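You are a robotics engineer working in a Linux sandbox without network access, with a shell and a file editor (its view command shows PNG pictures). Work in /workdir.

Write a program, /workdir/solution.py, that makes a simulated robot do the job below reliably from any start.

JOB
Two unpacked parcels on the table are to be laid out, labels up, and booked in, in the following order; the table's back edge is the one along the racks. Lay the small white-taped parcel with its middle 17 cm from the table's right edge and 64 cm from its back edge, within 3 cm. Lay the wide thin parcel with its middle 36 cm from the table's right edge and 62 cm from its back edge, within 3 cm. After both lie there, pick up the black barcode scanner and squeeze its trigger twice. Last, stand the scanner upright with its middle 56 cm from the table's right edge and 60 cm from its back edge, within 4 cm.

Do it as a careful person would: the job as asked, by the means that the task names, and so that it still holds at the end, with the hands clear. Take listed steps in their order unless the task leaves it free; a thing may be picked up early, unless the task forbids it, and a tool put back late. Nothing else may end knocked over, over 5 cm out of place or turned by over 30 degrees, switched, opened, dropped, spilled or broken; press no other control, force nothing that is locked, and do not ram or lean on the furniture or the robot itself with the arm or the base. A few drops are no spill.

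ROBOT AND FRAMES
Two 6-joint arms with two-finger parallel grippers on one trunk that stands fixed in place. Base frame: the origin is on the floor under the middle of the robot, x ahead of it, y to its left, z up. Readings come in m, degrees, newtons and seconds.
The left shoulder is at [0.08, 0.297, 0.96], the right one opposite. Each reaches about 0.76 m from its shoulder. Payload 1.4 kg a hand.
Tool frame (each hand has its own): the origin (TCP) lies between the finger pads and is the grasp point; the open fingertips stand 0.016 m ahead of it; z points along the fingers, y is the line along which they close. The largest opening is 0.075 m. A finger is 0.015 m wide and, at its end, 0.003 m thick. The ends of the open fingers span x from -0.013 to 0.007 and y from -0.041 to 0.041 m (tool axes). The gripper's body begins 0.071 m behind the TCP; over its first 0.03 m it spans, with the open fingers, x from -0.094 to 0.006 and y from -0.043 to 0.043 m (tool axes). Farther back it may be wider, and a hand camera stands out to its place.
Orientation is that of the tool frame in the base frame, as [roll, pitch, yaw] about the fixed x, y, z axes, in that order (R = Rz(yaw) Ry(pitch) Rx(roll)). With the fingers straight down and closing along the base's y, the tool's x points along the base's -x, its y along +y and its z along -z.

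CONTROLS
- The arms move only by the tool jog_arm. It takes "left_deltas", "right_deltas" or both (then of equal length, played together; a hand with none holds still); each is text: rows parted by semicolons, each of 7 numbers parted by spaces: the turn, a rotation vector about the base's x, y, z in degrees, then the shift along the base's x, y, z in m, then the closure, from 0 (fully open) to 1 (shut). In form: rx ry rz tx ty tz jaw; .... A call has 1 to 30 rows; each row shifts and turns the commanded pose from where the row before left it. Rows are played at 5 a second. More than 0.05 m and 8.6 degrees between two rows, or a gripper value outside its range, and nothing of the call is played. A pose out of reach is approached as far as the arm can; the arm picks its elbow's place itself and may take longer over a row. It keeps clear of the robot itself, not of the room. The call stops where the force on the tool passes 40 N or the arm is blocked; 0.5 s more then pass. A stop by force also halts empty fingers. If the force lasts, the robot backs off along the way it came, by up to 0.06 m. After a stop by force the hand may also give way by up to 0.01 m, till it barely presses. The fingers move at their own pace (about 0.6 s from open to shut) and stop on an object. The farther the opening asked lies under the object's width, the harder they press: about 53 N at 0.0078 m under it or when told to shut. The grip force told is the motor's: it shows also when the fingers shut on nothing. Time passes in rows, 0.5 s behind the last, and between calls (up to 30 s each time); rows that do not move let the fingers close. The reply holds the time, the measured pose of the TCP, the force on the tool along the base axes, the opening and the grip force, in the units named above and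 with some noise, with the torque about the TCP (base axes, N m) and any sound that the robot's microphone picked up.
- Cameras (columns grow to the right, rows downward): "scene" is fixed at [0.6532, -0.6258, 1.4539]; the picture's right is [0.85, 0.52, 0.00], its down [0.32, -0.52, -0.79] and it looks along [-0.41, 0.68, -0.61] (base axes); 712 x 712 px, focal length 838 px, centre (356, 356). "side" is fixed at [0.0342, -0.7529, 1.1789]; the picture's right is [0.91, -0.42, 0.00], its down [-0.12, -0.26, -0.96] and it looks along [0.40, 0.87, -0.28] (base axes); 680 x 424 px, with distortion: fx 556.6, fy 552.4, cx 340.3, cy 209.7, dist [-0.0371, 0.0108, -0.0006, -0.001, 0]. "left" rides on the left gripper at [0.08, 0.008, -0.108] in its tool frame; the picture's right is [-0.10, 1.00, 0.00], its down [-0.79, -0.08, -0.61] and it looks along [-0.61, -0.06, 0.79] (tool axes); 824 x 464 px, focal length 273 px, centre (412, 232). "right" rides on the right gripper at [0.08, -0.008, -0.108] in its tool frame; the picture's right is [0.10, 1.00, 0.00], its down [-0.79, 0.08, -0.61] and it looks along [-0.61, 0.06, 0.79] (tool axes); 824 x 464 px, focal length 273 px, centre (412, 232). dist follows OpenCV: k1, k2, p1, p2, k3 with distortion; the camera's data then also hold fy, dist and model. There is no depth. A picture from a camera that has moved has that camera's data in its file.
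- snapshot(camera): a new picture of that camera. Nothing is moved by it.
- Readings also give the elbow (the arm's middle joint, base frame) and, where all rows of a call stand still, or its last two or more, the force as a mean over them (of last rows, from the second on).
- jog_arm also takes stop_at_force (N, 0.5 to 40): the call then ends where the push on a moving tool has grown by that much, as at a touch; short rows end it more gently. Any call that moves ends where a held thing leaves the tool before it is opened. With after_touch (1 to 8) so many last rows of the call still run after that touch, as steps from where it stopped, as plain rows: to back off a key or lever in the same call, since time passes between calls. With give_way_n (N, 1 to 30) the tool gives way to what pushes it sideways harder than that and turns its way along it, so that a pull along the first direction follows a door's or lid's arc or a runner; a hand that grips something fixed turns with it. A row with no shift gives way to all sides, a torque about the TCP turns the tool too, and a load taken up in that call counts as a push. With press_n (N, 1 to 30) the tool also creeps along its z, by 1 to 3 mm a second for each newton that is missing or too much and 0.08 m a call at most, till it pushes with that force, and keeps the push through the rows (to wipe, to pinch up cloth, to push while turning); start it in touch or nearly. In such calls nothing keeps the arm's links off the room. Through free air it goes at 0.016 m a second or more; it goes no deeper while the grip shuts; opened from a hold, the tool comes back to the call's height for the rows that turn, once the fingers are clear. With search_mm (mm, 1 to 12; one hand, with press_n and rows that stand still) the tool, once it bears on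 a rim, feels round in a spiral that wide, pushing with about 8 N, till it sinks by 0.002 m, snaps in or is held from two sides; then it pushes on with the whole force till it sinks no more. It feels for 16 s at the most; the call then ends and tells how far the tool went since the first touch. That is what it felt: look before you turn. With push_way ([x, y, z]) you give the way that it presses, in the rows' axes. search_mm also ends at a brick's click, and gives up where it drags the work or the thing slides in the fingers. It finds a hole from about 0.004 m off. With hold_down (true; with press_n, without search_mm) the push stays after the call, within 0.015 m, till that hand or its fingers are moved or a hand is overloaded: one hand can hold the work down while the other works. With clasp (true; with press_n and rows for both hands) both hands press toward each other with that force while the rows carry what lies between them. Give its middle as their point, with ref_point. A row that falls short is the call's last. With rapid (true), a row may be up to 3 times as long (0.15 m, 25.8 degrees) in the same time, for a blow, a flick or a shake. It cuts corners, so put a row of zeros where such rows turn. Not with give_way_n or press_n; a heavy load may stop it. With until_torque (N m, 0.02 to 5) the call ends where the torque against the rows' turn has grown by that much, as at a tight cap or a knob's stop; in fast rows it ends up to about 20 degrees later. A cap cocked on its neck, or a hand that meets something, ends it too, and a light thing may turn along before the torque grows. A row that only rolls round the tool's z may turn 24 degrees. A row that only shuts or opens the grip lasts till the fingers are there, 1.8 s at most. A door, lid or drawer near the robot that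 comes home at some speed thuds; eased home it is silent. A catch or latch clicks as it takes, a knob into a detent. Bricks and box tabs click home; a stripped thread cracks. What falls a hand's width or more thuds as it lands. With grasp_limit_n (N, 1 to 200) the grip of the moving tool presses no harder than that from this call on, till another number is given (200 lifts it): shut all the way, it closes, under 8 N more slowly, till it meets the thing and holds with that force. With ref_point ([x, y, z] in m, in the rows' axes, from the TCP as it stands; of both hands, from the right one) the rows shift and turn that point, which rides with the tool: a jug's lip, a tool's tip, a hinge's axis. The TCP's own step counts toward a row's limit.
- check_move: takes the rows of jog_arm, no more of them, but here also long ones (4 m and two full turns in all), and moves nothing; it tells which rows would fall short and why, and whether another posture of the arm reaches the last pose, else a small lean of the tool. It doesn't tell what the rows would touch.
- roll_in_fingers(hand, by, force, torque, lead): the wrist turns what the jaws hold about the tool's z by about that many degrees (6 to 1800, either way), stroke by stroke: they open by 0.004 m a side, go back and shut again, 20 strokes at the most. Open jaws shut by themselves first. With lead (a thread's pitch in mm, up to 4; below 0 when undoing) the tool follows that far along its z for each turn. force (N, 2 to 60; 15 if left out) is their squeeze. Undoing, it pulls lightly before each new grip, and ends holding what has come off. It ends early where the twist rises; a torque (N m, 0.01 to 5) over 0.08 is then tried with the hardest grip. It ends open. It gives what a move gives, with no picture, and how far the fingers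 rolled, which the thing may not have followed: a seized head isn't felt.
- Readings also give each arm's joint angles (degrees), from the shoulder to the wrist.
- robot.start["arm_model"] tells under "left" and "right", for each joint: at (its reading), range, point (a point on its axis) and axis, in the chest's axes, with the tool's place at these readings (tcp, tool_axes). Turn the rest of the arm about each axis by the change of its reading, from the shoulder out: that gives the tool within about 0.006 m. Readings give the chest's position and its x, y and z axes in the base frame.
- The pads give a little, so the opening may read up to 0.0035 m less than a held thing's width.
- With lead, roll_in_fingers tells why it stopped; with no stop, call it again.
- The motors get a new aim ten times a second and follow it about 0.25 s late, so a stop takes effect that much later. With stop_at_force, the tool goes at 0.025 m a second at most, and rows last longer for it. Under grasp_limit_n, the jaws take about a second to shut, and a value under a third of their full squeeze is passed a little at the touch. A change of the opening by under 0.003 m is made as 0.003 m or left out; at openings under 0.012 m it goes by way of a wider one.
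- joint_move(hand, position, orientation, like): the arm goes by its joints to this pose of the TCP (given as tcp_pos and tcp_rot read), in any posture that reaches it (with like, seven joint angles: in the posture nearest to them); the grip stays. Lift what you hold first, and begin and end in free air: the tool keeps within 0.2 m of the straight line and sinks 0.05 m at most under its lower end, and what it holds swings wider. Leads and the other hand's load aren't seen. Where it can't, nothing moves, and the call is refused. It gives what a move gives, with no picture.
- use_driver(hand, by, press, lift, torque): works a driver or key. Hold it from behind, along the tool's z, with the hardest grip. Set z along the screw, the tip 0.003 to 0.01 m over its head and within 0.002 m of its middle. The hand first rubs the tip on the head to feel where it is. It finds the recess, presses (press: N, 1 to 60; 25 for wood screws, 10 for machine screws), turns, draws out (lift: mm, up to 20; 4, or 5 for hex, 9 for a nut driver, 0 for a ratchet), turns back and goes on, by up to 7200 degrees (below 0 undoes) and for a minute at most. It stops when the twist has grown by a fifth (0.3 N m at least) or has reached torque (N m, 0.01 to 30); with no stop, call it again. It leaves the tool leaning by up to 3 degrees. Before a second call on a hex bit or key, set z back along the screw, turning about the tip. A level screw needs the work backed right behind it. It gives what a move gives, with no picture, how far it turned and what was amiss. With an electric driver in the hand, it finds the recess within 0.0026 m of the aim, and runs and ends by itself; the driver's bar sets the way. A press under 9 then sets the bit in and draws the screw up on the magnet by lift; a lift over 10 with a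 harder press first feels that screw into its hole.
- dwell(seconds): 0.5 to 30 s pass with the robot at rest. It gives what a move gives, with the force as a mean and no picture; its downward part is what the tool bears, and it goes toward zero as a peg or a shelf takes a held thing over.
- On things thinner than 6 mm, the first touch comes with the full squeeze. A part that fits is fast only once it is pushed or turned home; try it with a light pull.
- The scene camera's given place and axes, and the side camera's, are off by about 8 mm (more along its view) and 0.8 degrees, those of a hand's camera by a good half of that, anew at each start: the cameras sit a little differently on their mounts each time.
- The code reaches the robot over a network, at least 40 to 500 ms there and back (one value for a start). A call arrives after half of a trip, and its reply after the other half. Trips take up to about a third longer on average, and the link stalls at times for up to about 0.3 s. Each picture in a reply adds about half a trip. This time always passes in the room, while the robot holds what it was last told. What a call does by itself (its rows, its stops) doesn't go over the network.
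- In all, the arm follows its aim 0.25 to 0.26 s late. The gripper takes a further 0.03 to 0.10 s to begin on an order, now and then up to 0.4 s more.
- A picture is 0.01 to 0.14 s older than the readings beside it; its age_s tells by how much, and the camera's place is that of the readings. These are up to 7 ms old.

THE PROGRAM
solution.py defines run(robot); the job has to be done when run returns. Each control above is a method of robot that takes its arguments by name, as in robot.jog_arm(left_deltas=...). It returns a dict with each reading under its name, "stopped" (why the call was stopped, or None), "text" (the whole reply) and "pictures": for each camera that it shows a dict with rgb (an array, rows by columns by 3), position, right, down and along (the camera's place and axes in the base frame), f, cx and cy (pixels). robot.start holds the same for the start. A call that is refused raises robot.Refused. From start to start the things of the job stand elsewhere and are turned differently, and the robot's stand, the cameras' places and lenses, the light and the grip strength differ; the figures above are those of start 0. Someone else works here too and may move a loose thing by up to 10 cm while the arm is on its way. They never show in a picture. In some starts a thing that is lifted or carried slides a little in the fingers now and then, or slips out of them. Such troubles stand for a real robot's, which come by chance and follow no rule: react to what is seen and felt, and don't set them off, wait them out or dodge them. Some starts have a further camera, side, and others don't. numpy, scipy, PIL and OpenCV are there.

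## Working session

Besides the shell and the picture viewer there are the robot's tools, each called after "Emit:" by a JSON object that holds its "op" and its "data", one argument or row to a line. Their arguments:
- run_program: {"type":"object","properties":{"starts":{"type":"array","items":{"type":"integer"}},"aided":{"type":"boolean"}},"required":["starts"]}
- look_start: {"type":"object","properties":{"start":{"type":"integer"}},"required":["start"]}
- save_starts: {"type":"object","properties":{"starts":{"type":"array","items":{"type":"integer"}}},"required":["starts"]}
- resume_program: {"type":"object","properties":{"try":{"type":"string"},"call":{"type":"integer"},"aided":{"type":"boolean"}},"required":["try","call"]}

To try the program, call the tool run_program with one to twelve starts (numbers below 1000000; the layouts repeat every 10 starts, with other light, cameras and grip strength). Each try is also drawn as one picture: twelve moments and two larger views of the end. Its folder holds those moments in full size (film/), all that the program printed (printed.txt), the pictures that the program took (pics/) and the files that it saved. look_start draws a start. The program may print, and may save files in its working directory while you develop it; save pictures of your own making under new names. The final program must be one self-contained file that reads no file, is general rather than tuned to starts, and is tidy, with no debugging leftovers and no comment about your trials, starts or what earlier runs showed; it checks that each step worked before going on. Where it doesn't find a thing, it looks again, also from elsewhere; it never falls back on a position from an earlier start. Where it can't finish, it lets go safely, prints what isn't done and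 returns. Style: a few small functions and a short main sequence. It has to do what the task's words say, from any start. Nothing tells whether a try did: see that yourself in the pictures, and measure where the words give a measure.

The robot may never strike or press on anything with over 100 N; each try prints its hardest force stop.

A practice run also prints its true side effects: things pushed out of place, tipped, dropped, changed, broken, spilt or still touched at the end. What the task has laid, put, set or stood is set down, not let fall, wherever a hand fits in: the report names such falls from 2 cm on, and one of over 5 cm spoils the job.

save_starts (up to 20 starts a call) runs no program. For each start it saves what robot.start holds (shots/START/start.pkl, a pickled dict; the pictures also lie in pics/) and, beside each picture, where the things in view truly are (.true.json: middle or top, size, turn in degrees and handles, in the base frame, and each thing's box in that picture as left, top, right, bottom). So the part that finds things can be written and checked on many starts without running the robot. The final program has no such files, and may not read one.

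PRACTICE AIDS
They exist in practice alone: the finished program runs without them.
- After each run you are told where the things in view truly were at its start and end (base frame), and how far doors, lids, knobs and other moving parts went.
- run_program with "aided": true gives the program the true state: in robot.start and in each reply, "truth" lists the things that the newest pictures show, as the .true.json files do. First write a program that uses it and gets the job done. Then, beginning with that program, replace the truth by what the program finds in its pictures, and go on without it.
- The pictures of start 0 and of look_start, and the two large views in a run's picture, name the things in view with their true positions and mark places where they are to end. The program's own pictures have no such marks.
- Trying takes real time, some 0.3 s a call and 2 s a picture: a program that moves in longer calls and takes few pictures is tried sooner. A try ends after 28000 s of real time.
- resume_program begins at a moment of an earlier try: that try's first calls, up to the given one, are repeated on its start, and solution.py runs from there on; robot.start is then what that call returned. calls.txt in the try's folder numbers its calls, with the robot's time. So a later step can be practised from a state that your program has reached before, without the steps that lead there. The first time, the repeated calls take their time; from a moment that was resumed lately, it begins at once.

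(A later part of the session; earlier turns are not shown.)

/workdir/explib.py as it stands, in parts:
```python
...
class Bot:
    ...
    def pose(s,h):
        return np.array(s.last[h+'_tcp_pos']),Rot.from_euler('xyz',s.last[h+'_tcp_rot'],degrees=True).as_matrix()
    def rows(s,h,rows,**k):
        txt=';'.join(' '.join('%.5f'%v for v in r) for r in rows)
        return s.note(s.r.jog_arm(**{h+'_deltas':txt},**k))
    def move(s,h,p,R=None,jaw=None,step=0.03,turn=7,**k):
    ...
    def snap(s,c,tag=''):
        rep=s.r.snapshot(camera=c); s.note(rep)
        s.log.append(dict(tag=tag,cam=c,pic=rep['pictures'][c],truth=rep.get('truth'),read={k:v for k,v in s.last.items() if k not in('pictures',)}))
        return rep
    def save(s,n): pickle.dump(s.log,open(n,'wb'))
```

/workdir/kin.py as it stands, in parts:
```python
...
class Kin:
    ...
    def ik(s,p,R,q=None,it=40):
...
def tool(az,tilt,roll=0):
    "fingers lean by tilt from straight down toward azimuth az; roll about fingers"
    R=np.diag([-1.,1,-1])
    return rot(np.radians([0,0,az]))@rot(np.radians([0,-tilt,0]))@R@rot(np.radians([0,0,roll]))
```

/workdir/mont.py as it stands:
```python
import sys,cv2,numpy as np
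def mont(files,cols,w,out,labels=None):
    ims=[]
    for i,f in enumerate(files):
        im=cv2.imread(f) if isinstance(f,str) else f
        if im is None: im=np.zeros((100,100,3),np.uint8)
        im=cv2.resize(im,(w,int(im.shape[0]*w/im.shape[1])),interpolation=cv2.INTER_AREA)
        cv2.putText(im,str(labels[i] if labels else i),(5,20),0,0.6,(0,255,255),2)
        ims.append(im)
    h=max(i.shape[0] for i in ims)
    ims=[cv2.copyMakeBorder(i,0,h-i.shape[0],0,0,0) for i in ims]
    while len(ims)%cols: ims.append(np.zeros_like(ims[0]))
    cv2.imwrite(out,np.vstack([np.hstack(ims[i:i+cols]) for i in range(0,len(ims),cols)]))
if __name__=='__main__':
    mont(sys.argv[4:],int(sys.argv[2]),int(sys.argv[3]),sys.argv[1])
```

```bash
cd /workdir; ls runs/002_start0 runs/002_start0/pics | head -80 | tr '\n' ' '; cut -c1-260 runs/002_start0/printed.txt | grep -v -E "^(chest|left_elbow|right_elbow)"
```

```text
runs/002_start0: calls.txt film film.png log1.pkl pics printed.txt solution.py  runs/002_start0/pics: 000_left.json 000_left.png 000_right.json 000_right.png 000_scene.json 000_scene.png 000_side.json 000_side.png 004_left.json 004_left.png 009_left.json 009_left.png 012_left.json 012_left.png 015_left.json 015_left.png 019_left.json 019_left.png 024_right.json 024_right.png 027_right.json 027_right.png 031_right.json 031_right.png 032_scene.json 032_scene.png 033_side.json 033_side.png 038_right.json 038_right.png 040_right.json 040_right.png 041_scene.json 041_scene.png 043_right.json 043_right.png 044_scene.json 044_scene.png 046_scene.json 046_scene.png [{'name': 'slim white-taped parcel', 'centre': [0.489, 0.018, 0.777], 'size': [0.15, 0.085, 0.055], 'yaw': 0.0, 'tilt': 0, 'foot_top_z': [0.75, 0.805]}, {'name': 'sorting table', 'centre': [0.674, 0.27, 0.375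], 'size': [1.27, 0.818, 0.75], 'yaw': -90.0, 'tilt'
time: 1.0
left_tcp_pos: [0.2992, 0.257, 0.9823]
left_tcp_rot: [179.4, -0.7, -179.9]
left_contact_force: [-0.8, 0.0, 0.6]
left_mean force: [-0.11, 0.09, -0.01]
left_wrist_torque: [-0.02, 0.02, 0.0]
left_opening: 0.075
left_grasp_force: 0.2
left_joint angles: [8.9, 3.8, 0.0, 100.2, 76.7, 90.5, 9.0]
right_tcp_pos: [0.2932, -0.4154, 0.9812]
right_tcp_rot: [-179.6, 0.1, 179.9]
right_contact_force: [0.2, 0.5, 0.5]
right_mean force: [-0.05, -0.24, 0.27]
right_wrist_torque: [-0.03, -0.01, -0.03]
right_opening: 0.075
right_grasp_force: 0.1
right_joint angles: [-22.4, 5.9, 0.0, 98.1, 75.8, 90.3, -22.3]
left joints allow a turn about the tool's z of: [130.0, -110.0]
dict_keys(['stopped', 'text', 'time', 'left_tcp_pos', 'left_tcp_rot', 'left_contact_force', 'left_mean force', 'left_wrist_torque', 'left_opening', 'left_grasp_force', 'left_joint angles', 'left_elbow', 'right_tcp_pos', 'right_tcp_rot', 'right_contact_force', 
[0.2992 0.257  0.9823]
[0.2992 0.257  0.9823]
taken dict_keys(['stopped', 'text', 'taken', 'truth', 'pictures'])
{'stopped': None, 'text': 'left hand would fall short: row 1 (row 1: joint 4 at its end (1 is at the shoulder); short by 0.364 m and 0.0 degrees; no clear posture reaches the last pose from here)', 'left hand would fall short': 'row 1 (row 1: joint 4 at its en
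left t 4.5 to [0.36 0.27 1.02] err [-3.1 -2.7 -0.1] [-0.2953  0.3003 -0.1513] F [-0.6, -0.6, 0.7] open 0.075 None []
left t 5.3 to [0.36 0.27 1.02] err [ 1.2 -0.2 -0.4] [-0.0985 -0.2    -0.0175] F [0.8, -0.7, 1.3] open 0.075 None []
left t 6.8 to [0.36 0.27 1.  ] err [3.7 2.6 1.3] [-0.0002  0.2     0.1   ] F [3.5, 0.8, 3.4] open 0.075 None []
left t 7.7 to [0.36 0.27 1.  ] err [ 0.2  0.2 -0.8] [ 0.0828  0.3999 -0.1429] F [2.7, 1.6, 2.8] open 0.075 None []
left t 8.8 to [0.4  0.27 1.  ] err [-2.5 -1.1 -2.1] [ 0.0669 -0.7972 -0.4   ] F [-5.0, 0.2, -2.9] open 0.075 None []
left t 9.6 to [0.4  0.27 1.  ] err [ 0.5 -1.1  0.8] [ 0.1982 -0.284   0.0005] F [-3.0, 0.7, -2.7] open 0.075 None []
left t 10.8 to [0.44  0.277 0.99 ] err [-1.9  2.5  1.6] [0.5206 0.2954 0.3042] F [-4.7, -0.4, -0.7] open 0.075 None []
left t 11.6 to [0.44  0.277 0.99 ] err [0.1 0.  0.4] [-0.145  0.279  0.066] F [-1.6, 0.6, -1.3] open 0.075 None []
left t 13.1 to [0.33 0.3  1.  ] err [ 5.9 -0.4 -1.4] [ 0.3009 -0.1987  0.5005] F [4.0, -0.8, 1.8] open 0.075 None []
right t 15.9 to [ 0.35 -0.1   0.98] err [ 0.5 -2.   4.3] [ 0.3741 -0.0513 -0.2066] F [0.2, -1.4, 1.1] open 0.075 None []
right t 16.7 to [ 0.35 -0.1   0.98] err [-0.4  0.   0.2] [-0.0541 -0.0543  0.1357] F [-0.9, -3.0, -0.1] open 0.075 None []
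right t 19.0 to [0.42 0.08 0.93] err [-1.  -2.7 -3.8] [-0.6351  0.1004 -0.4265] F [-5.0, -6.2, -0.7] open 0.075 None []
right t 19.8 to [0.42 0.08 0.93] err [ 0.6  0.8 -0.8] [ 0.058  -0.0996  0.018 ] F [-4.0, -4.0, 0.7] open 0.075 None []
right t 21.3 to [0.44 0.14 0.93] err [-1.5  1.8  4. ] [ 0.3613 -0.1983  0.2264] F [-2.2, -2.2, 0.8] open 0.075 None []
right t 22.1 to [0.44 0.14 0.93] err [-0.5  1.   1.5] [ 0.1932 -0.0516  0.1   ] F [-2.2, -1.1, 0.9] open 0.075 None []
right t 24.9 to [ 0.35 -0.1   0.98] err [ 4.1  4.6 -5.2] [-0.088   0.1953  0.5641] F [3.5, 2.9, 1.4] open 0.075 None []
right t 27.1 to [0.489 0.018 0.857] err [ 0.5 -4.4  4.4] [ 0.0396 -0.2159 -0.5424] F [-9.2, -6.7, -0.1] open 0.0601 None []
right t 27.9 to [0.489 0.018 0.857] err [-0.2 -0.3 -0.7] [ 0.   0.  -0.2] F [1.0, -0.5, 0.4] open 0.0601 None []
right t 28.9 to [0.489 0.018 0.797] err [-0.2 -0.5 59.6] [-0.0572  0.082  -0.2   ] F [-0.7, 0.3, 0.2] open 0.0601 stopped in row 1 (right hand): the force on the tool changed by as much as was asked; the commanded pose now lies on the row's line, as far along 
time: 28.9
left_tcp_pos: [0.3355, 0.2998, 0.9985]
left_tcp_rot: [179.6, 0.1, -179.5]
left_contact_force: [0.4, -0.4, 0.2]
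left_wrist_torque: [0.01, -0.02, 0.0]
left_opening: 0.075
left_grasp_force: 0.1
left_joint angles: [0.2, 10.4, 0.0, 89.0, 80.4, 90.4, 0.7]
right_tcp_pos: [0.4888, 0.0175, 0.8566]
right_tcp_rot: [-180.0, 24.9, -145.2]
right_contact_force: [-0.7, 0.3, 0.2]
right_wrist_torque: [0.02, -0.01, 0.03]
right_opening: 0.0601
right_grasp_force: 0.0
right_joint angles: [36.6, 50.1, 0.0, 61.9, 43.1, 90.7, 1.6]
right joints allow a turn about the tool's z of: [120.0, -120.0]
stopped in row 1 (right hand): the force on the tool changed by as much as was asked; the commanded pose now lies on the row's line, as far along as the tool got
time: 33.4
left_tcp_pos: [0.3355, 0.2998, 0.9985]
left_tcp_rot: [179.6, 0.1, -179.5]
left_contact_force: [0.3, 0.1, 0.2]
left_wrist_torque: [0.04, 0.04, 0.0]
left_opening: 0.075
left_grasp_force: 0.1
left_joint angles: [0.2, 10.4, 0.0, 89.0, 80.4, 90.4, 0.6]
right_tcp_pos: [0.4891, -0.0979, 0.8056]
right_tcp_rot: [179.5, 24.8, -145.4]
right_contact_force: [1.1, -0.4, 1.8]
right_wrist_torque: [0.06, 0.12, 0.01]
right_opening: 0.0601
right_grasp_force: 0.0
right_joint angles: [24.4, 40.5, 0.0, 91.2, 23.9, 85.2, -9.3]
right joints allow a turn about the tool's z of: [130.0, -110.0]
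{'slim white-taped parcel': {'name': 'slim white-taped parcel', 'centre': [0.489, 0.017, 0.777], 'size': [0.15, 0.085, 0.055], 'yaw': 0.0, 'tilt': 0, 'foot_top_z': [0.75, 0.805]}, 'sorting table': {'name': 'sorting table', 'centre': [0.674, 0.27, 0.375], 'size
right t 35.1 to [ 0.4891 -0.0979  0.9056] err [ -2.9  -1.4 -14.5]  F [-0.7, -0.4, -2.9] open 0.0601 None []
{'slim white-taped parcel': {'name': 'slim white-taped parcel', 'centre': [0.489, 0.017, 0.777], 'size': [0.15, 0.085, 0.055], 'yaw': 0.0, 'tilt': 0, 'foot_top_z': [0.75, 0.805]}, 'sorting table': {'name': 'sorting table', 'centre': [0.674, 0.27, 0.375], 'size
```

View /workdir/runs/002_start0/film.png

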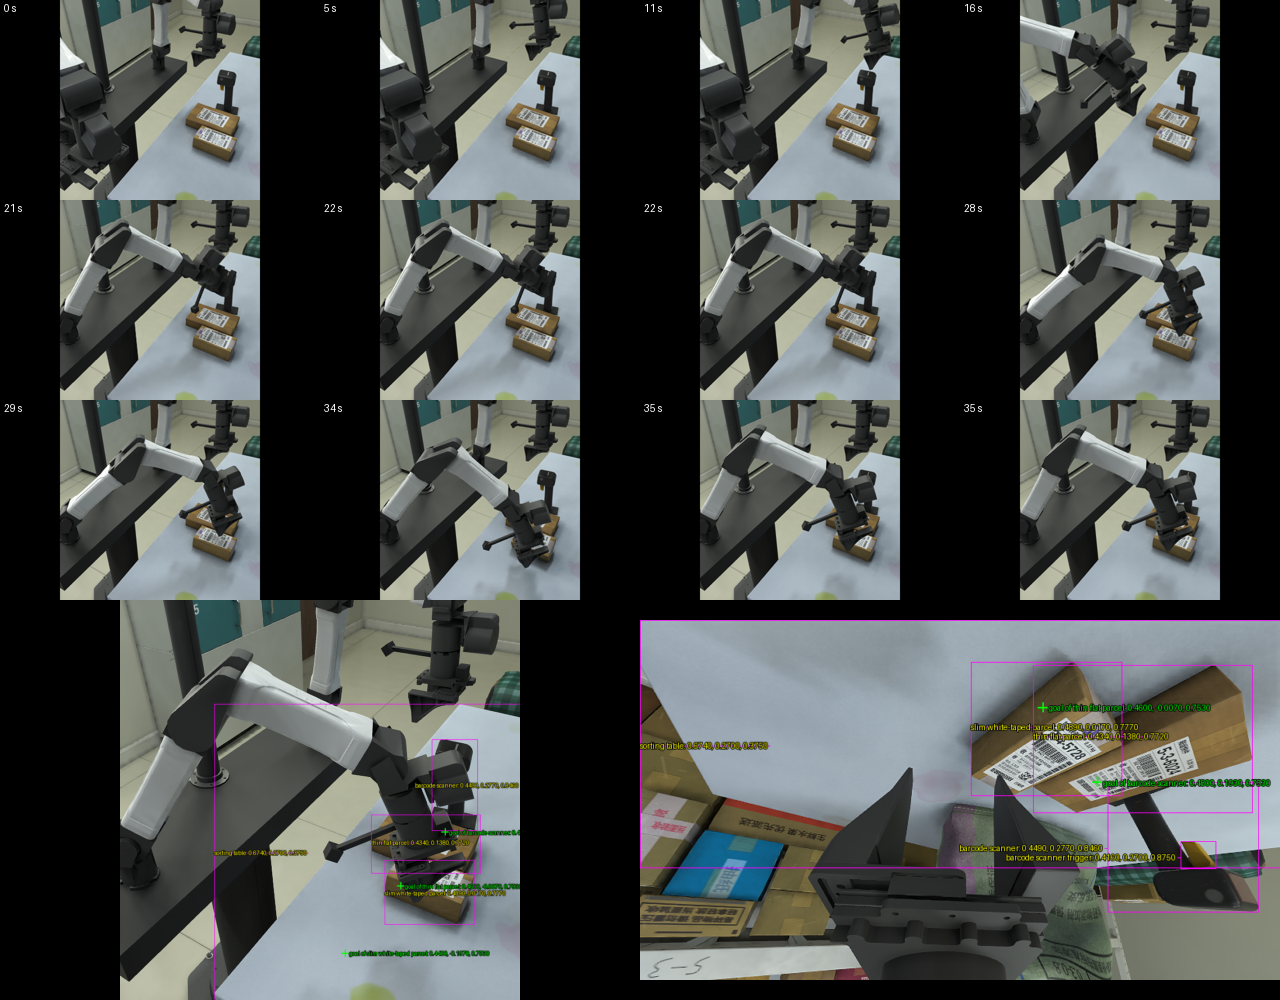

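```bash
cd /workdir; P=runs/002_start0/pics; python3 mont.py view/a.png 2 824 $P/009_left.png $P/012_left.png $P/015_left.png $P/019_left.png $P/024_right.png $P/027_right.png $P/031_right.png $P/033_side.png
```

```text
(no output)
```

View /workdir/view/a.png

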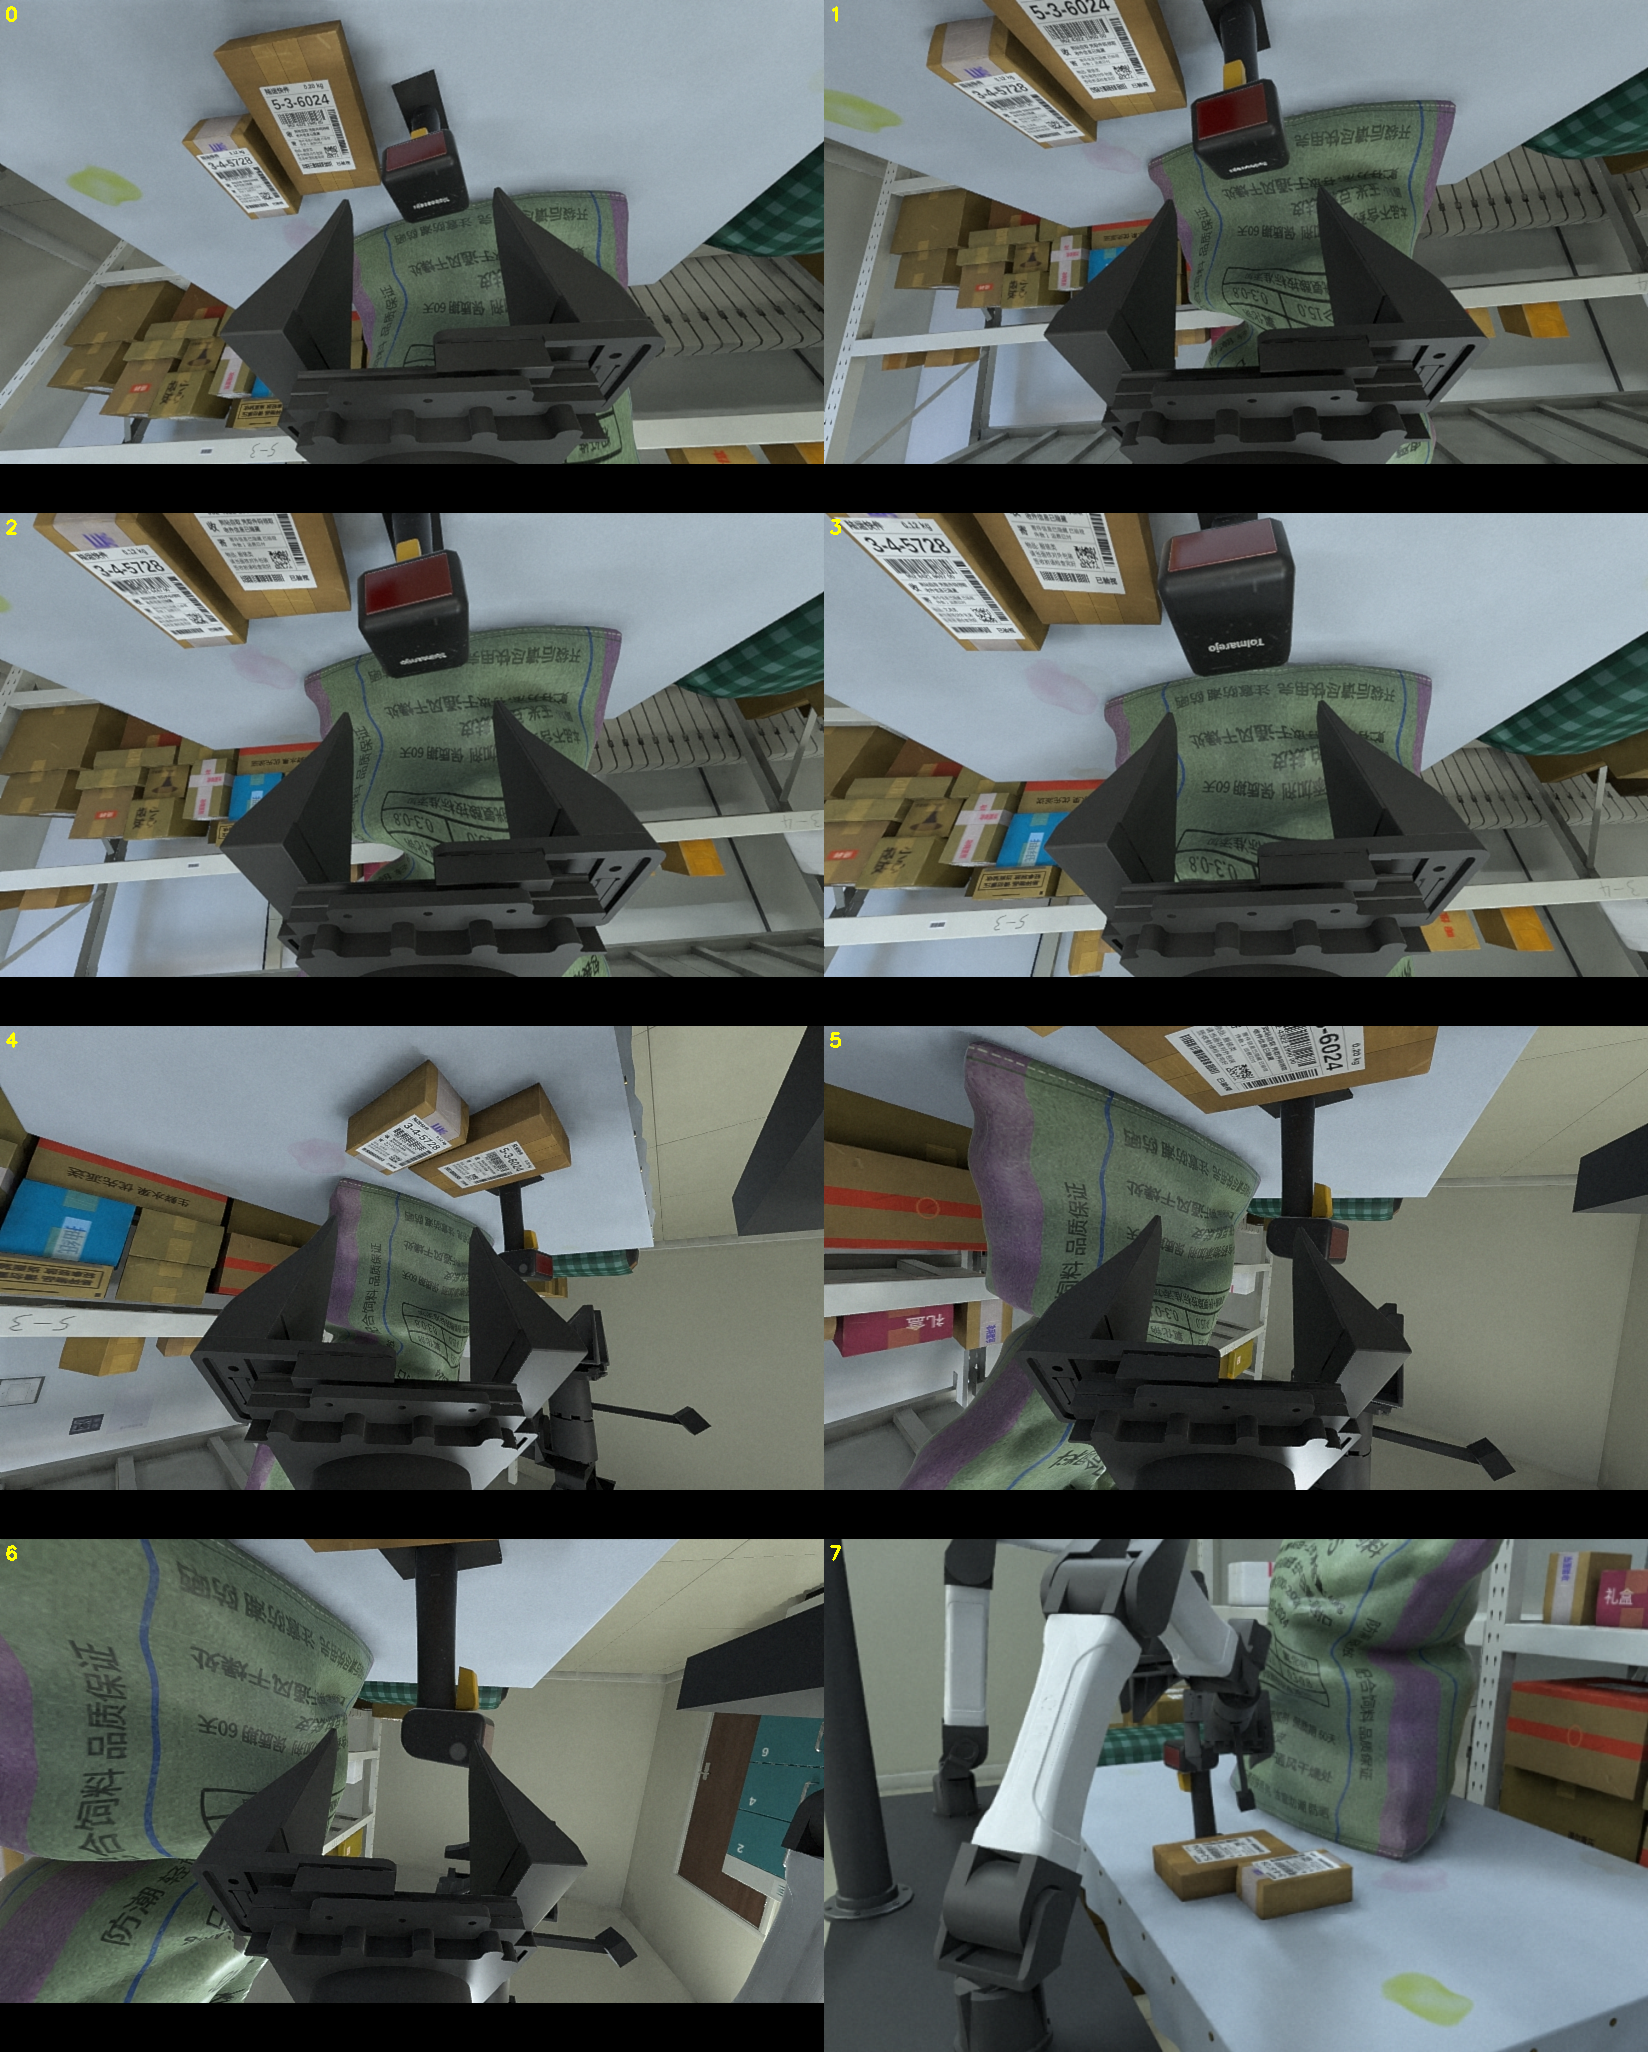

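```bash
cd /workdir; cat > exp2.py <<'E'
def run(robot):
    b=Bot(robot)
    def rep_(rep,n):
        b.snap('scene',n); o=b.truth[name]
        print(n,rep['time'],b.pose('right')[0],rep['right_tcp_rot'],rep['right_contact_force'],rep['stopped'],'->',o['centre'],o['yaw'],o['tilt'])
    for name,jaw,dy,N in [('slim white-taped parcel',0.3,-0.1,6),('slim white-taped parcel',1,-0.1,3),('thin flat parcel',0.0,-0.07,6),('thin flat parcel',1,-0.07,10)]:
        o=b.truth[name]; s=np.array(o['centre']); s[2]=o['foot_top_z'][1]
        az=np.degrees(np.arctan2(s[1]+0.3,s[0]-0.06))
        R=tool(az,20)
        b.move('right',s+[0,0,0.10],R,jaw=jaw); b.move('right',s+[0,0,0.035],R); b.move('right',s+[0,0,0.035],R); b.snap('right','above')
        rep=b.rows('right',[[0,0,0,0,0,0,jaw]]*12,press_n=N,push_way=[0,0,-1]); rep_(rep,'touch'); print(rep['text'].split('\n')[-1])
        b.snap('right','touch')
        rep=b.rows('right',[[0,0,0,0,dy/15,0,jaw]]*15,press_n=N,push_way=[0,0,-1]); rep_(rep,'drag'); print(rep['text'].split('\n')[-1])
        b.snap('right','drag')
        b.move('right',b.pose('right')[0]+[0,0,0.1])
    b.move('right',[0.3,-0.35,0.98],tool(0,0))
    b.snap('scene','end')
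    b.save('log2.pkl')
E
cat kin.py explib.py exp2.py > solution.py
```

```text
(no output)
```

Emit:
{"op": "run_program", "data": {
  "starts": [0,13],
  "aided": true
}}

```text
start 0: the program ran to its end; ended at 56 s after 46 calls; force stops 0; side effects: none; picture: runs/003_start0/film.png
truly, at the start (base frame, m): slim white-taped parcel middle [0.489, 0.018, 0.777], turned 0.0 degrees; sorting table middle [0.674, 0.27, 0.375], turned -90.0 degrees; thin flat parcel middle [0.434, 0.138, 0.772], turned 0.0 degrees; barcode scanner middle [0.449, 0.277, 0.846], turned -79.0 degrees; barcode scanner trigger middle [0.416, 0.27, 0.875], turned to -0.0 degrees (shut 0.0, open 12.0)
truly, at the end (base frame, m): slim white-taped parcel middle [0.505, -0.107, 0.777], turned 1.0 degrees; sorting table middle [0.674, 0.27, 0.375], turned -90.0 degrees; thin flat parcel middle [0.435, 0.118, 0.772], turned 0.0 degrees; barcode scanner middle [0.449, 0.277, 0.846], turned -79.0 degrees; barcode scanner trigger middle [0.416, 0.27, 0.875], turned to -0.0 degrees (shut 0.0, open 12.0)
truly, parts that move: barcode scanner trigger turns from 0 (shut) to 12 (open) degrees: -0 at the start, -0 to -0 on the way, -0 at the end
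t t 17.6 to [ 0.494 -0.048  0.84 ] err [3.3 0.9 5.4] [ 0.1192 -0.3932 -0.1759] F [1.1, 0.2, 2.2] open 0.0 None []
right t 18.4 to [ 0.494 -0.048  0.84 ] err [-1.  -0.5 -3.1] [-0.1503  0.2596 -0.1414] F [0.7, -0.2, 1.5] open 0.0 None []
touch 21.7 [ 0.4952 -0.0474  0.8203] [-180.0, 20.1, -150.0] [0.6, -0.7, 4.0] None -> [0.494, -0.048, 0.777] 2.0 0
chest axes: [[1.0, 0.0, 0.0001], [0.0, 1.0, 0.0], [-0.0001, 0.0, 1.0]]
drag 25.5 [ 0.5113 -0.115   0.8192] [177.2, 26.7, -149.3] [3.1, 5.9, 5.6] None -> [0.508, -0.101, 0.777] 1.0 0
chest axes: [[1.0, 0.0, 0.0001], [0.0, 1.0, -0.0001], [-0.0001, 0.0001, 1.0]]
right t 27.2 to [ 0.5113 -0.115   0.9192] err [-22.7 -31.3 -32.7]  F [0.2, -0.4, -2.5] open 0.0 None []
right t 29.6 to [0.434 0.138 0.895] err [ 10.5 -49.5  11.3] [ 0.5043 -1.0841 -3.182 ] F [-2.3, -3.6, 1.2] open 0.0747 None []
right t 30.6 to [0.434 0.138 0.83 ] err [  6.6 -40.1  55.5] [-0.025  -0.48   -2.3444] F [0.0, -1.6, 0.6] open 0.0747 None []
right t 31.6 to [0.434 0.138 0.83 ] err [  4.8 -28.   37.7] [ 0.4155 -0.7392 -1.7112] F [-1.5, -3.1, 1.2] open 0.0747 None []
touch 34.8 [0.4368 0.1075 0.816 ] [-179.7, 19.2, -132.1] [-1.8, -2.2, -0.7] None -> [0.434, 0.138, 0.772] 0.0 0
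chest axes: [[1.0, 0.0, 0.0], [0.0, 1.0, 0.0], [0.0, 0.0, 1.0]]
drag 38.6 [0.4434 0.0826 0.8087] [176.1, 28.4, -132.3] [2.0, 6.7, 5.8] None -> [0.434, 0.137, 0.772] 0.0 0
chest axes: [[1.0, 0.0, 0.0001], [0.0, 1.0, 0.0], [-0.0001, 0.0, 1.0]]
right t 40.4 to [0.4434 0.0826 0.9087] err [ -9.5 -40.2 -38.4]  F [-1.5, -0.4, -2.6] open 0.0747 None []
right t 41.6 to [0.433 0.132 0.895] err [  4.7 -33.8   5.2] [ 0.3887 -1.0792 -0.3019] F [0.3, -1.3, 0.6] open 0.0 None []
right t 42.8 to [0.433 0.132 0.83 ] err [ -2.3 -10.6  15.4] [ 0.0141 -0.1365 -0.2261] F [-1.3, -2.8, 0.7] open 0.0 None []
right t 43.6 to [0.433 0.132 0.83 ] err [-0.7 -8.6 11.2] [ 0.3165 -0.3983 -0.2264] F [-2.2, -3.4, 0.5] open 0.0 None []
touch 46.7 [0.4303 0.1218 0.8112] [-179.8, 19.9, -131.0] [6.4, 6.0, 6.9] None -> [0.433, 0.132, 0.772] 0.0 0
chest axes: [[1.0, 0.0, 0.0002], [0.0, 1.0, 0.0001], [-0.0002, -0.0001, 1.0]]
drag 50.6 [0.4338 0.1129 0.809 ] [175.1, 31.1, -130.4] [-1.4, 8.4, 8.4] None -> [0.433, 0.132, 0.772] 0.0 0
chest axes: [[1.0, 0.0, 0.0002], [0.0, 1.0, 0.0], [-0.0002, 0.0, 1.0]]
right t 52.4 to [0.4338 0.1129 0.909 ] err [ -5.9 -58.8 -57.7]  F [-0.6, -0.6, -1.5] open 0.0 None []
right t 56.0 to [ 0.3  -0.35  0.98] err [1.8 2.  5.1] [-0.1997 -0.1007  0.3998] F [-2.1, 0.5, -2.6] open 0.0 None []

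start 13: the program ran to its end; ended at 54 s after 46 calls; force stops 0; side effects: none; picture: runs/003_start13/film.png
truly, at the start (base frame, m): slim white-taped parcel middle [0.548, -0.072, 0.777], turned 0.0 degrees; sorting table middle [0.774, 0.22, 0.375], turned -90.0 degrees; thin flat parcel middle [0.46, 0.068, 0.772], turned 0.0 degrees; barcode scanner middle [0.555, 0.222, 0.846], turned -177.0 degrees; barcode scanner trigger middle [0.554, 0.255, 0.875], turned to -0.0 degrees (shut 0.0, open 12.0)
truly, at the end (base frame, m): slim white-taped parcel middle [0.554, -0.129, 0.777], turned 0.0 degrees; sorting table middle [0.774, 0.22, 0.375], turned -90.0 degrees; thin flat parcel middle [0.461, 0.04, 0.772], turned -5.0 degrees; barcode scanner middle [0.555, 0.222, 0.846], turned -177.0 degrees; barcode scanner trigger middle [0.554, 0.255, 0.875], turned to -0.0 degrees (shut 0.0, open 12.0)
truly, parts that move: barcode scanner trigger turns from 0 (shut) to 12 (open) degrees: -0 at the start, -0 to -0 on the way, -0 at the end
e []
right t 16.4 to [ 0.552 -0.121  0.84 ] err [2.  0.6 3.3] [-0.2843 -0.3166 -0.0299] F [5.9, 2.0, 1.6] open 0.0 None []
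right t 17.1 to [ 0.552 -0.121  0.84 ] err [-2.9 -1.  -5.2] [-0.4506  0.6873 -0.0595] F [-2.9, -2.4, 0.4] open 0.0 None []
touch 20.2 [ 0.5518 -0.1211  0.8247] [-179.8, 20.3, -160.0] [-3.7, -1.9, 4.2] None -> [0.552, -0.121, 0.777] 1.0 0
chest axes: [[1.0, 0.0, 0.0001], [0.0, 1.0, 0.0], [-0.0001, 0.0, 1.0]]
drag 23.9 [ 0.5502 -0.2177  0.8081] [179.8, 20.1, -160.2] [1.0, -0.1, 1.4] None -> [0.554, -0.129, 0.777] 0.0 0
chest axes: [[1.0, 0.0, 0.0], [0.0, 1.0, 0.0], [0.0, 0.0, 1.0]]
right t 25.5 to [ 0.5502 -0.2177  0.9081] err [ -4.7  -0.9 -16.2]  F [-0.5, 0.2, -1.8] open 0.0 None []
right t 28.1 to [0.46  0.068 0.895] err [ 6.6 -0.6 17.5] [ 1.3535 -1.7444  0.0139] F [-6.0, -6.6, -1.7] open 0.075 None []
right t 29.2 to [0.46  0.068 0.83 ] err [ -4.3  -6.1 -16.1] [-2.0988  2.1457 -0.1458] F [11.5, 9.5, 1.2] open 0.075 None []
right t 30.0 to [0.46  0.068 0.83 ] err [ 0.2  1.7 -0. ] [ 0.134  -0.2844 -0.0485] F [2.7, 1.9, -1.7] open 0.075 None []
touch 33.1 [0.4608 0.071  0.8179] [180.0, 21.5, -137.4] [2.5, 1.0, 4.9] None -> [0.46, 0.068, 0.772] 0.0 0
chest axes: [[1.0, 0.0, 0.0001], [0.0, 1.0, 0.0001], [-0.0001, -0.0001, 1.0]]
drag 36.8 [0.4719 0.0426 0.8182] [177.7, 29.9, -135.7] [2.3, 6.8, 5.8] None -> [0.46, 0.068, 0.772] 0.0 0
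chest axes: [[1.0, 0.0, 0.0001], [0.0, 1.0, -0.0001], [-0.0001, 0.0001, 1.0]]
right t 38.4 to [0.4719 0.0426 0.9182] err [-13.2 -39.  -40.8]  F [5.0, 3.5, -1.8] open 0.075 None []
right t 39.9 to [0.462 0.058 0.895] err [ 2.5 -1.  10.8] [ 0.4561 -0.9332  0.0084] F [-9.8, -8.6, -2.3] open 0.0 None []
right t 41.0 to [0.462 0.058 0.83 ] err [-0.8 -2.6 -8.1] [-0.9377  0.7722 -0.253 ] F [8.0, 6.7, 0.7] open 0.0 None []
right t 41.8 to [0.462 0.058 0.83 ] err [-1.2 -1.5 -5. ] [-0.5394  0.3233 -0.154 ] F [4.4, 4.0, -0.5] open 0.0 None []
touch 44.9 [0.4628 0.058  0.8164] [-179.8, 20.8, -138.5] [4.6, 4.0, 7.8] None -> [0.462, 0.058, 0.772] -3.0 0
chest axes: [[1.0, 0.0, 0.0002], [0.0, 1.0, 0.0001], [-0.0002, -0.0001, 1.0]]
drag 48.6 [0.468  0.0437 0.8158] [173.7, 30.2, -138.1] [-1.6, 5.6, 9.5] None -> [0.462, 0.058, 0.772] -3.0 0
chest axes: [[1.0, 0.0, 0.0002], [0.0, 1.0, -0.0001], [-0.0002, 0.0001, 1.0]]
right t 50.2 to [0.468  0.0437 0.9158] err [ -9.3 -54.  -52.9]  F [0.2, 0.0, -1.5] open 0.0 None []
right t 53.6 to [ 0.3  -0.35  0.98] err [3.8 0.8 5.8] [-0.0993 -0.2003  0.3998] F [0.6, 0.7, -2.1] open 0.0 None []
```

```bash
cd /workdir; for s in 0 13; do grep -v "^chest" runs/003_start$s/printed.txt | cut -c1-200 | head -9; done; cat runs/003_start0/calls.txt | cut -c1-150 | head -20;  P=runs/003_start0/pics; ls $P | grep png | tr '\n' ' '; python3 mont.py view/a.png 3 600 $(ls $P/*scene.png | tail -n +2 | head -6)
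```

```text
right t 4.1 to [0.489 0.018 0.905] err [ 0.3 -2.5  4.9] [ 0.3126 -0.2667 -0.4135] F [3.6, 1.5, 2.5] open 0.053 None []
right t 5.3 to [0.489 0.018 0.84 ] err [4.  2.2 7.2] [ 0.4915 -0.5072 -0.1132] F [4.3, 3.2, 1.5] open 0.053 None []
right t 6.1 to [0.489 0.018 0.84 ] err [-2.5 -0.7 -7.6] [-0.4767  0.6425  0.052 ] F [2.6, 1.6, 1.7] open 0.053 None []
touch 9.3 [0.487  0.0188 0.8211] [-180.0, 19.8, -143.4] [5.6, 2.8, 7.0] None -> [0.489, 0.018, 0.777] 0.0 0
drag 13.2 [ 0.507  -0.0421  0.8187] [178.4, 28.5, -141.7] [3.0, 6.0, 7.5] None -> [0.505, -0.025, 0.777] 0.0 0
right t 14.9 to [ 0.507  -0.0421  0.9187] err [-26.1 -38.1 -42.4]  F [-4.1, -1.2, -1.9] open 0.053 None []
right t 16.4 to [ 0.494 -0.048  0.905] err [ 3.4 -3.6 10.4] [ 0.1325 -0.9659  0.4188] F [-5.7, -4.5, -1.0] open 0.0 None []
right t 17.6 to [ 0.494 -0.048  0.84 ] err [3.3 0.9 5.4] [ 0.1192 -0.3932 -0.1759] F [1.1, 0.2, 2.2] open 0.0 None []
right t 18.4 to [ 0.494 -0.048  0.84 ] err [-1.  -0.5 -3.1] [-0.1503  0.2596 -0.1414] F [0.7, -0.2, 1.5] open 0.0 None []
right t 3.8 to [ 0.548 -0.072  0.905] err [ 1.9 -1.5  7.2] [ 0.9723 -1.2019 -0.0009] F [-12.0, -6.3, -2.5] open 0.0531 None []
right t 5.0 to [ 0.548 -0.072  0.84 ] err [-1.6 -0.1 -7.7] [-0.678   1.4492  0.0574] F [1.3, -0.6, 1.3] open 0.0531 None []
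right t 5.7 to [ 0.548 -0.072  0.84 ] err [-3.  -0.9 -9.9] [-0.4661  0.9964  0.0574] F [9.5, 3.8, 0.0] open 0.0531 None []
touch 8.8 [ 0.5463 -0.0718  0.8253] [179.9, 20.1, -154.8] [7.2, 2.9, 7.3] None -> [0.548, -0.072, 0.777] 0.0 0
drag 12.6 [ 0.5623 -0.1365  0.8231] [175.8, 26.8, -155.0] [4.1, 5.2, 7.7] None -> [0.56, -0.106, 0.777] 0.0 0
right t 14.1 to [ 0.5623 -0.1365  0.9231] err [-19.  -29.7 -37.4]  F [-1.1, 0.2, -4.6] open 0.0531 None []
right t 15.1 to [ 0.552 -0.121  0.905] err [ 3.3 -5.5 11. ] [-0.2701 -1.1649  0.1624] F [-7.8, -2.7, -1.2] open 0.0 None []
right t 16.4 to [ 0.552 -0.121  0.84 ] err [2.  0.6 3.3] [-0.2843 -0.3166 -0.0299] F [5.9, 2.0, 1.6] open 0.0 None []
right t 17.1 to [ 0.552 -0.121  0.84 ] err [-2.9 -1.  -5.2] [-0.4506  0.6873 -0.0595] F [-2.9, -2.4, 0.4] open 0.0 None []
1 4.1 s jog_arm
2 5.3 s jog_arm
3 6.1 s jog_arm
4 6.2 s snapshot
5 9.3 s jog_arm
6 9.3 s snapshot
7 9.5 s snapshot
8 13.2 s jog_arm
9 13.3 s snapshot
10 13.4 s snapshot
11 14.9 s jog_arm
12 16.4 s jog_arm
13 17.6 s jog_arm
14 18.4 s jog_arm
15 18.5 s snapshot
16 21.7 s jog_arm
17 21.7 s snapshot
18 21.9 s snapshot
19 25.5 s jog_arm
20 25.6 s snapshot
000_left.png 000_right.png 000_scene.png 000_side.png 005_right.png 007_scene.png 008_right.png 010_scene.png 011_right.png 017_right.png 019_scene.png 020_right.png 022_scene.png 023_right.png 029_right.png 031_scene.png 032_right.png 034_scene.png 035_right.png 040_right.png 043_scene.png 044_right.png 046_scene.png 047_right.png 051_scene.png 
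```

View /workdir/view/a.png

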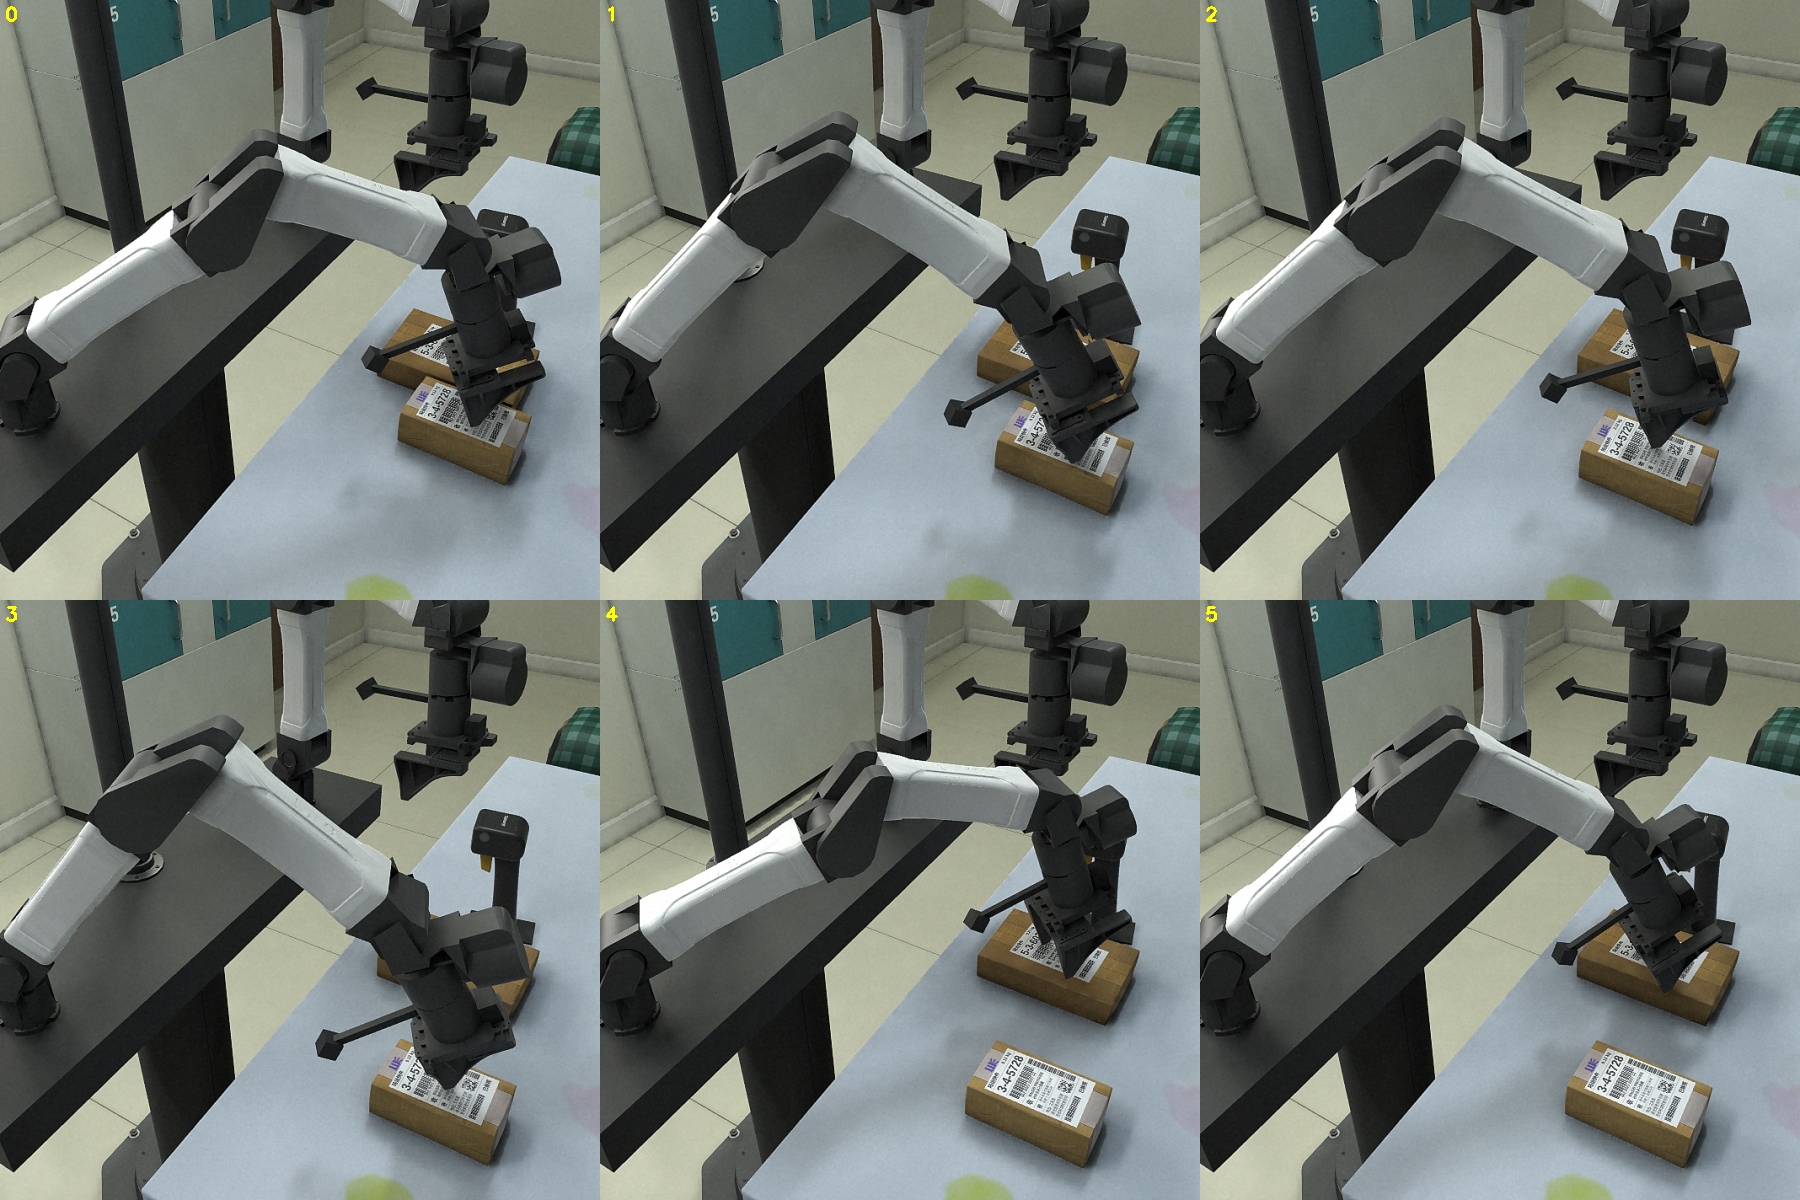

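```bash
cd /workdir; cat > feas.py <<'E'
import pickle,numpy as np
from kin import *
d=pickle.load(open('shots/0/start.pkl','rb'))
K={h:Kin(d,h) for h in('left','right')}
def margin(k,p,R):
    q,e=k.ik(p,R,it=60)
    if e>1e-3: return -1
    m=np.minimum(q-k.lim[:,0],k.lim[:,1]-q); return np.degrees(m.min())
def best(h,x,y,yaw):
    out=[]
    for az in (yaw+90,yaw-90):
        for tilt in range(-40,91,10):
            R=tool(az,tilt); p=np.array([x,y,0.925])
            m=min(margin(K[h],p,R),margin(K[h],p-0.06*R[:,2],R))
            if m>8: out.append(((az+180)%360-180,tilt,int(m)))
    return out
for s,(x,y,yaw) in enumerate([(.449,.277,-79),(.452,.193,-173),(.634,.361,-72),(.555,.222,-178),(.494,.279,95),(.518,.32,-171),(.488,.39,20),(.504,.288,86),(.385,.253,48),(.448,.437,18)]):
    for h in K: print(s,h,best(h,x,y,yaw))
E
time python3 feas.py
```

```text
0 left [(11, 10, 14), (11, 20, 29), (11, 30, 44), (11, 40, 54), (11, 50, 42), (11, 60, 29), (11, 70, 17)]
0 right [(11, 80, 28), (11, 90, 26)]
1 left [(-83, 20, 11), (-83, 30, 15), (-83, 40, 18), (-83, 50, 19), (-83, 60, 17), (-83, 70, 9), (97, -40, 20), (97, -30, 18), (97, -20, 15), (97, -10, 10)]
1 right [(97, 60, 39), (97, 70, 32), (97, 80, 26), (97, 90, 23)]
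2 left [(18, 30, 19), (18, 40, 49), (18, 50, 71), (18, 60, 69), (18, 70, 56), (18, 80, 38), (18, 90, 14)]
2 right []
3 left []
3 right []
4 left [(5, 10, 8), (5, 20, 27), (5, 30, 44), (5, 40, 60), (5, 50, 49), (5, 60, 35), (5, 70, 23), (5, 80, 13)]
4 right []
5 left []
5 right []
6 left []
6 right []
7 left [(-4, 20, 26), (-4, 30, 43), (-4, 40, 60), (-4, 50, 50), (-4, 60, 36), (-4, 70, 24), (-4, 80, 14)]
7 right []
8 left [(-42, 10, 18), (-42, 20, 27), (-42, 30, 37), (-42, 40, 46), (-42, 50, 38), (-42, 60, 29), (-42, 70, 20), (-42, 80, 11)]
8 right []
9 left []
9 right []
real	0m17.215s
user	0m16.905s
sys	0m0.094s
```

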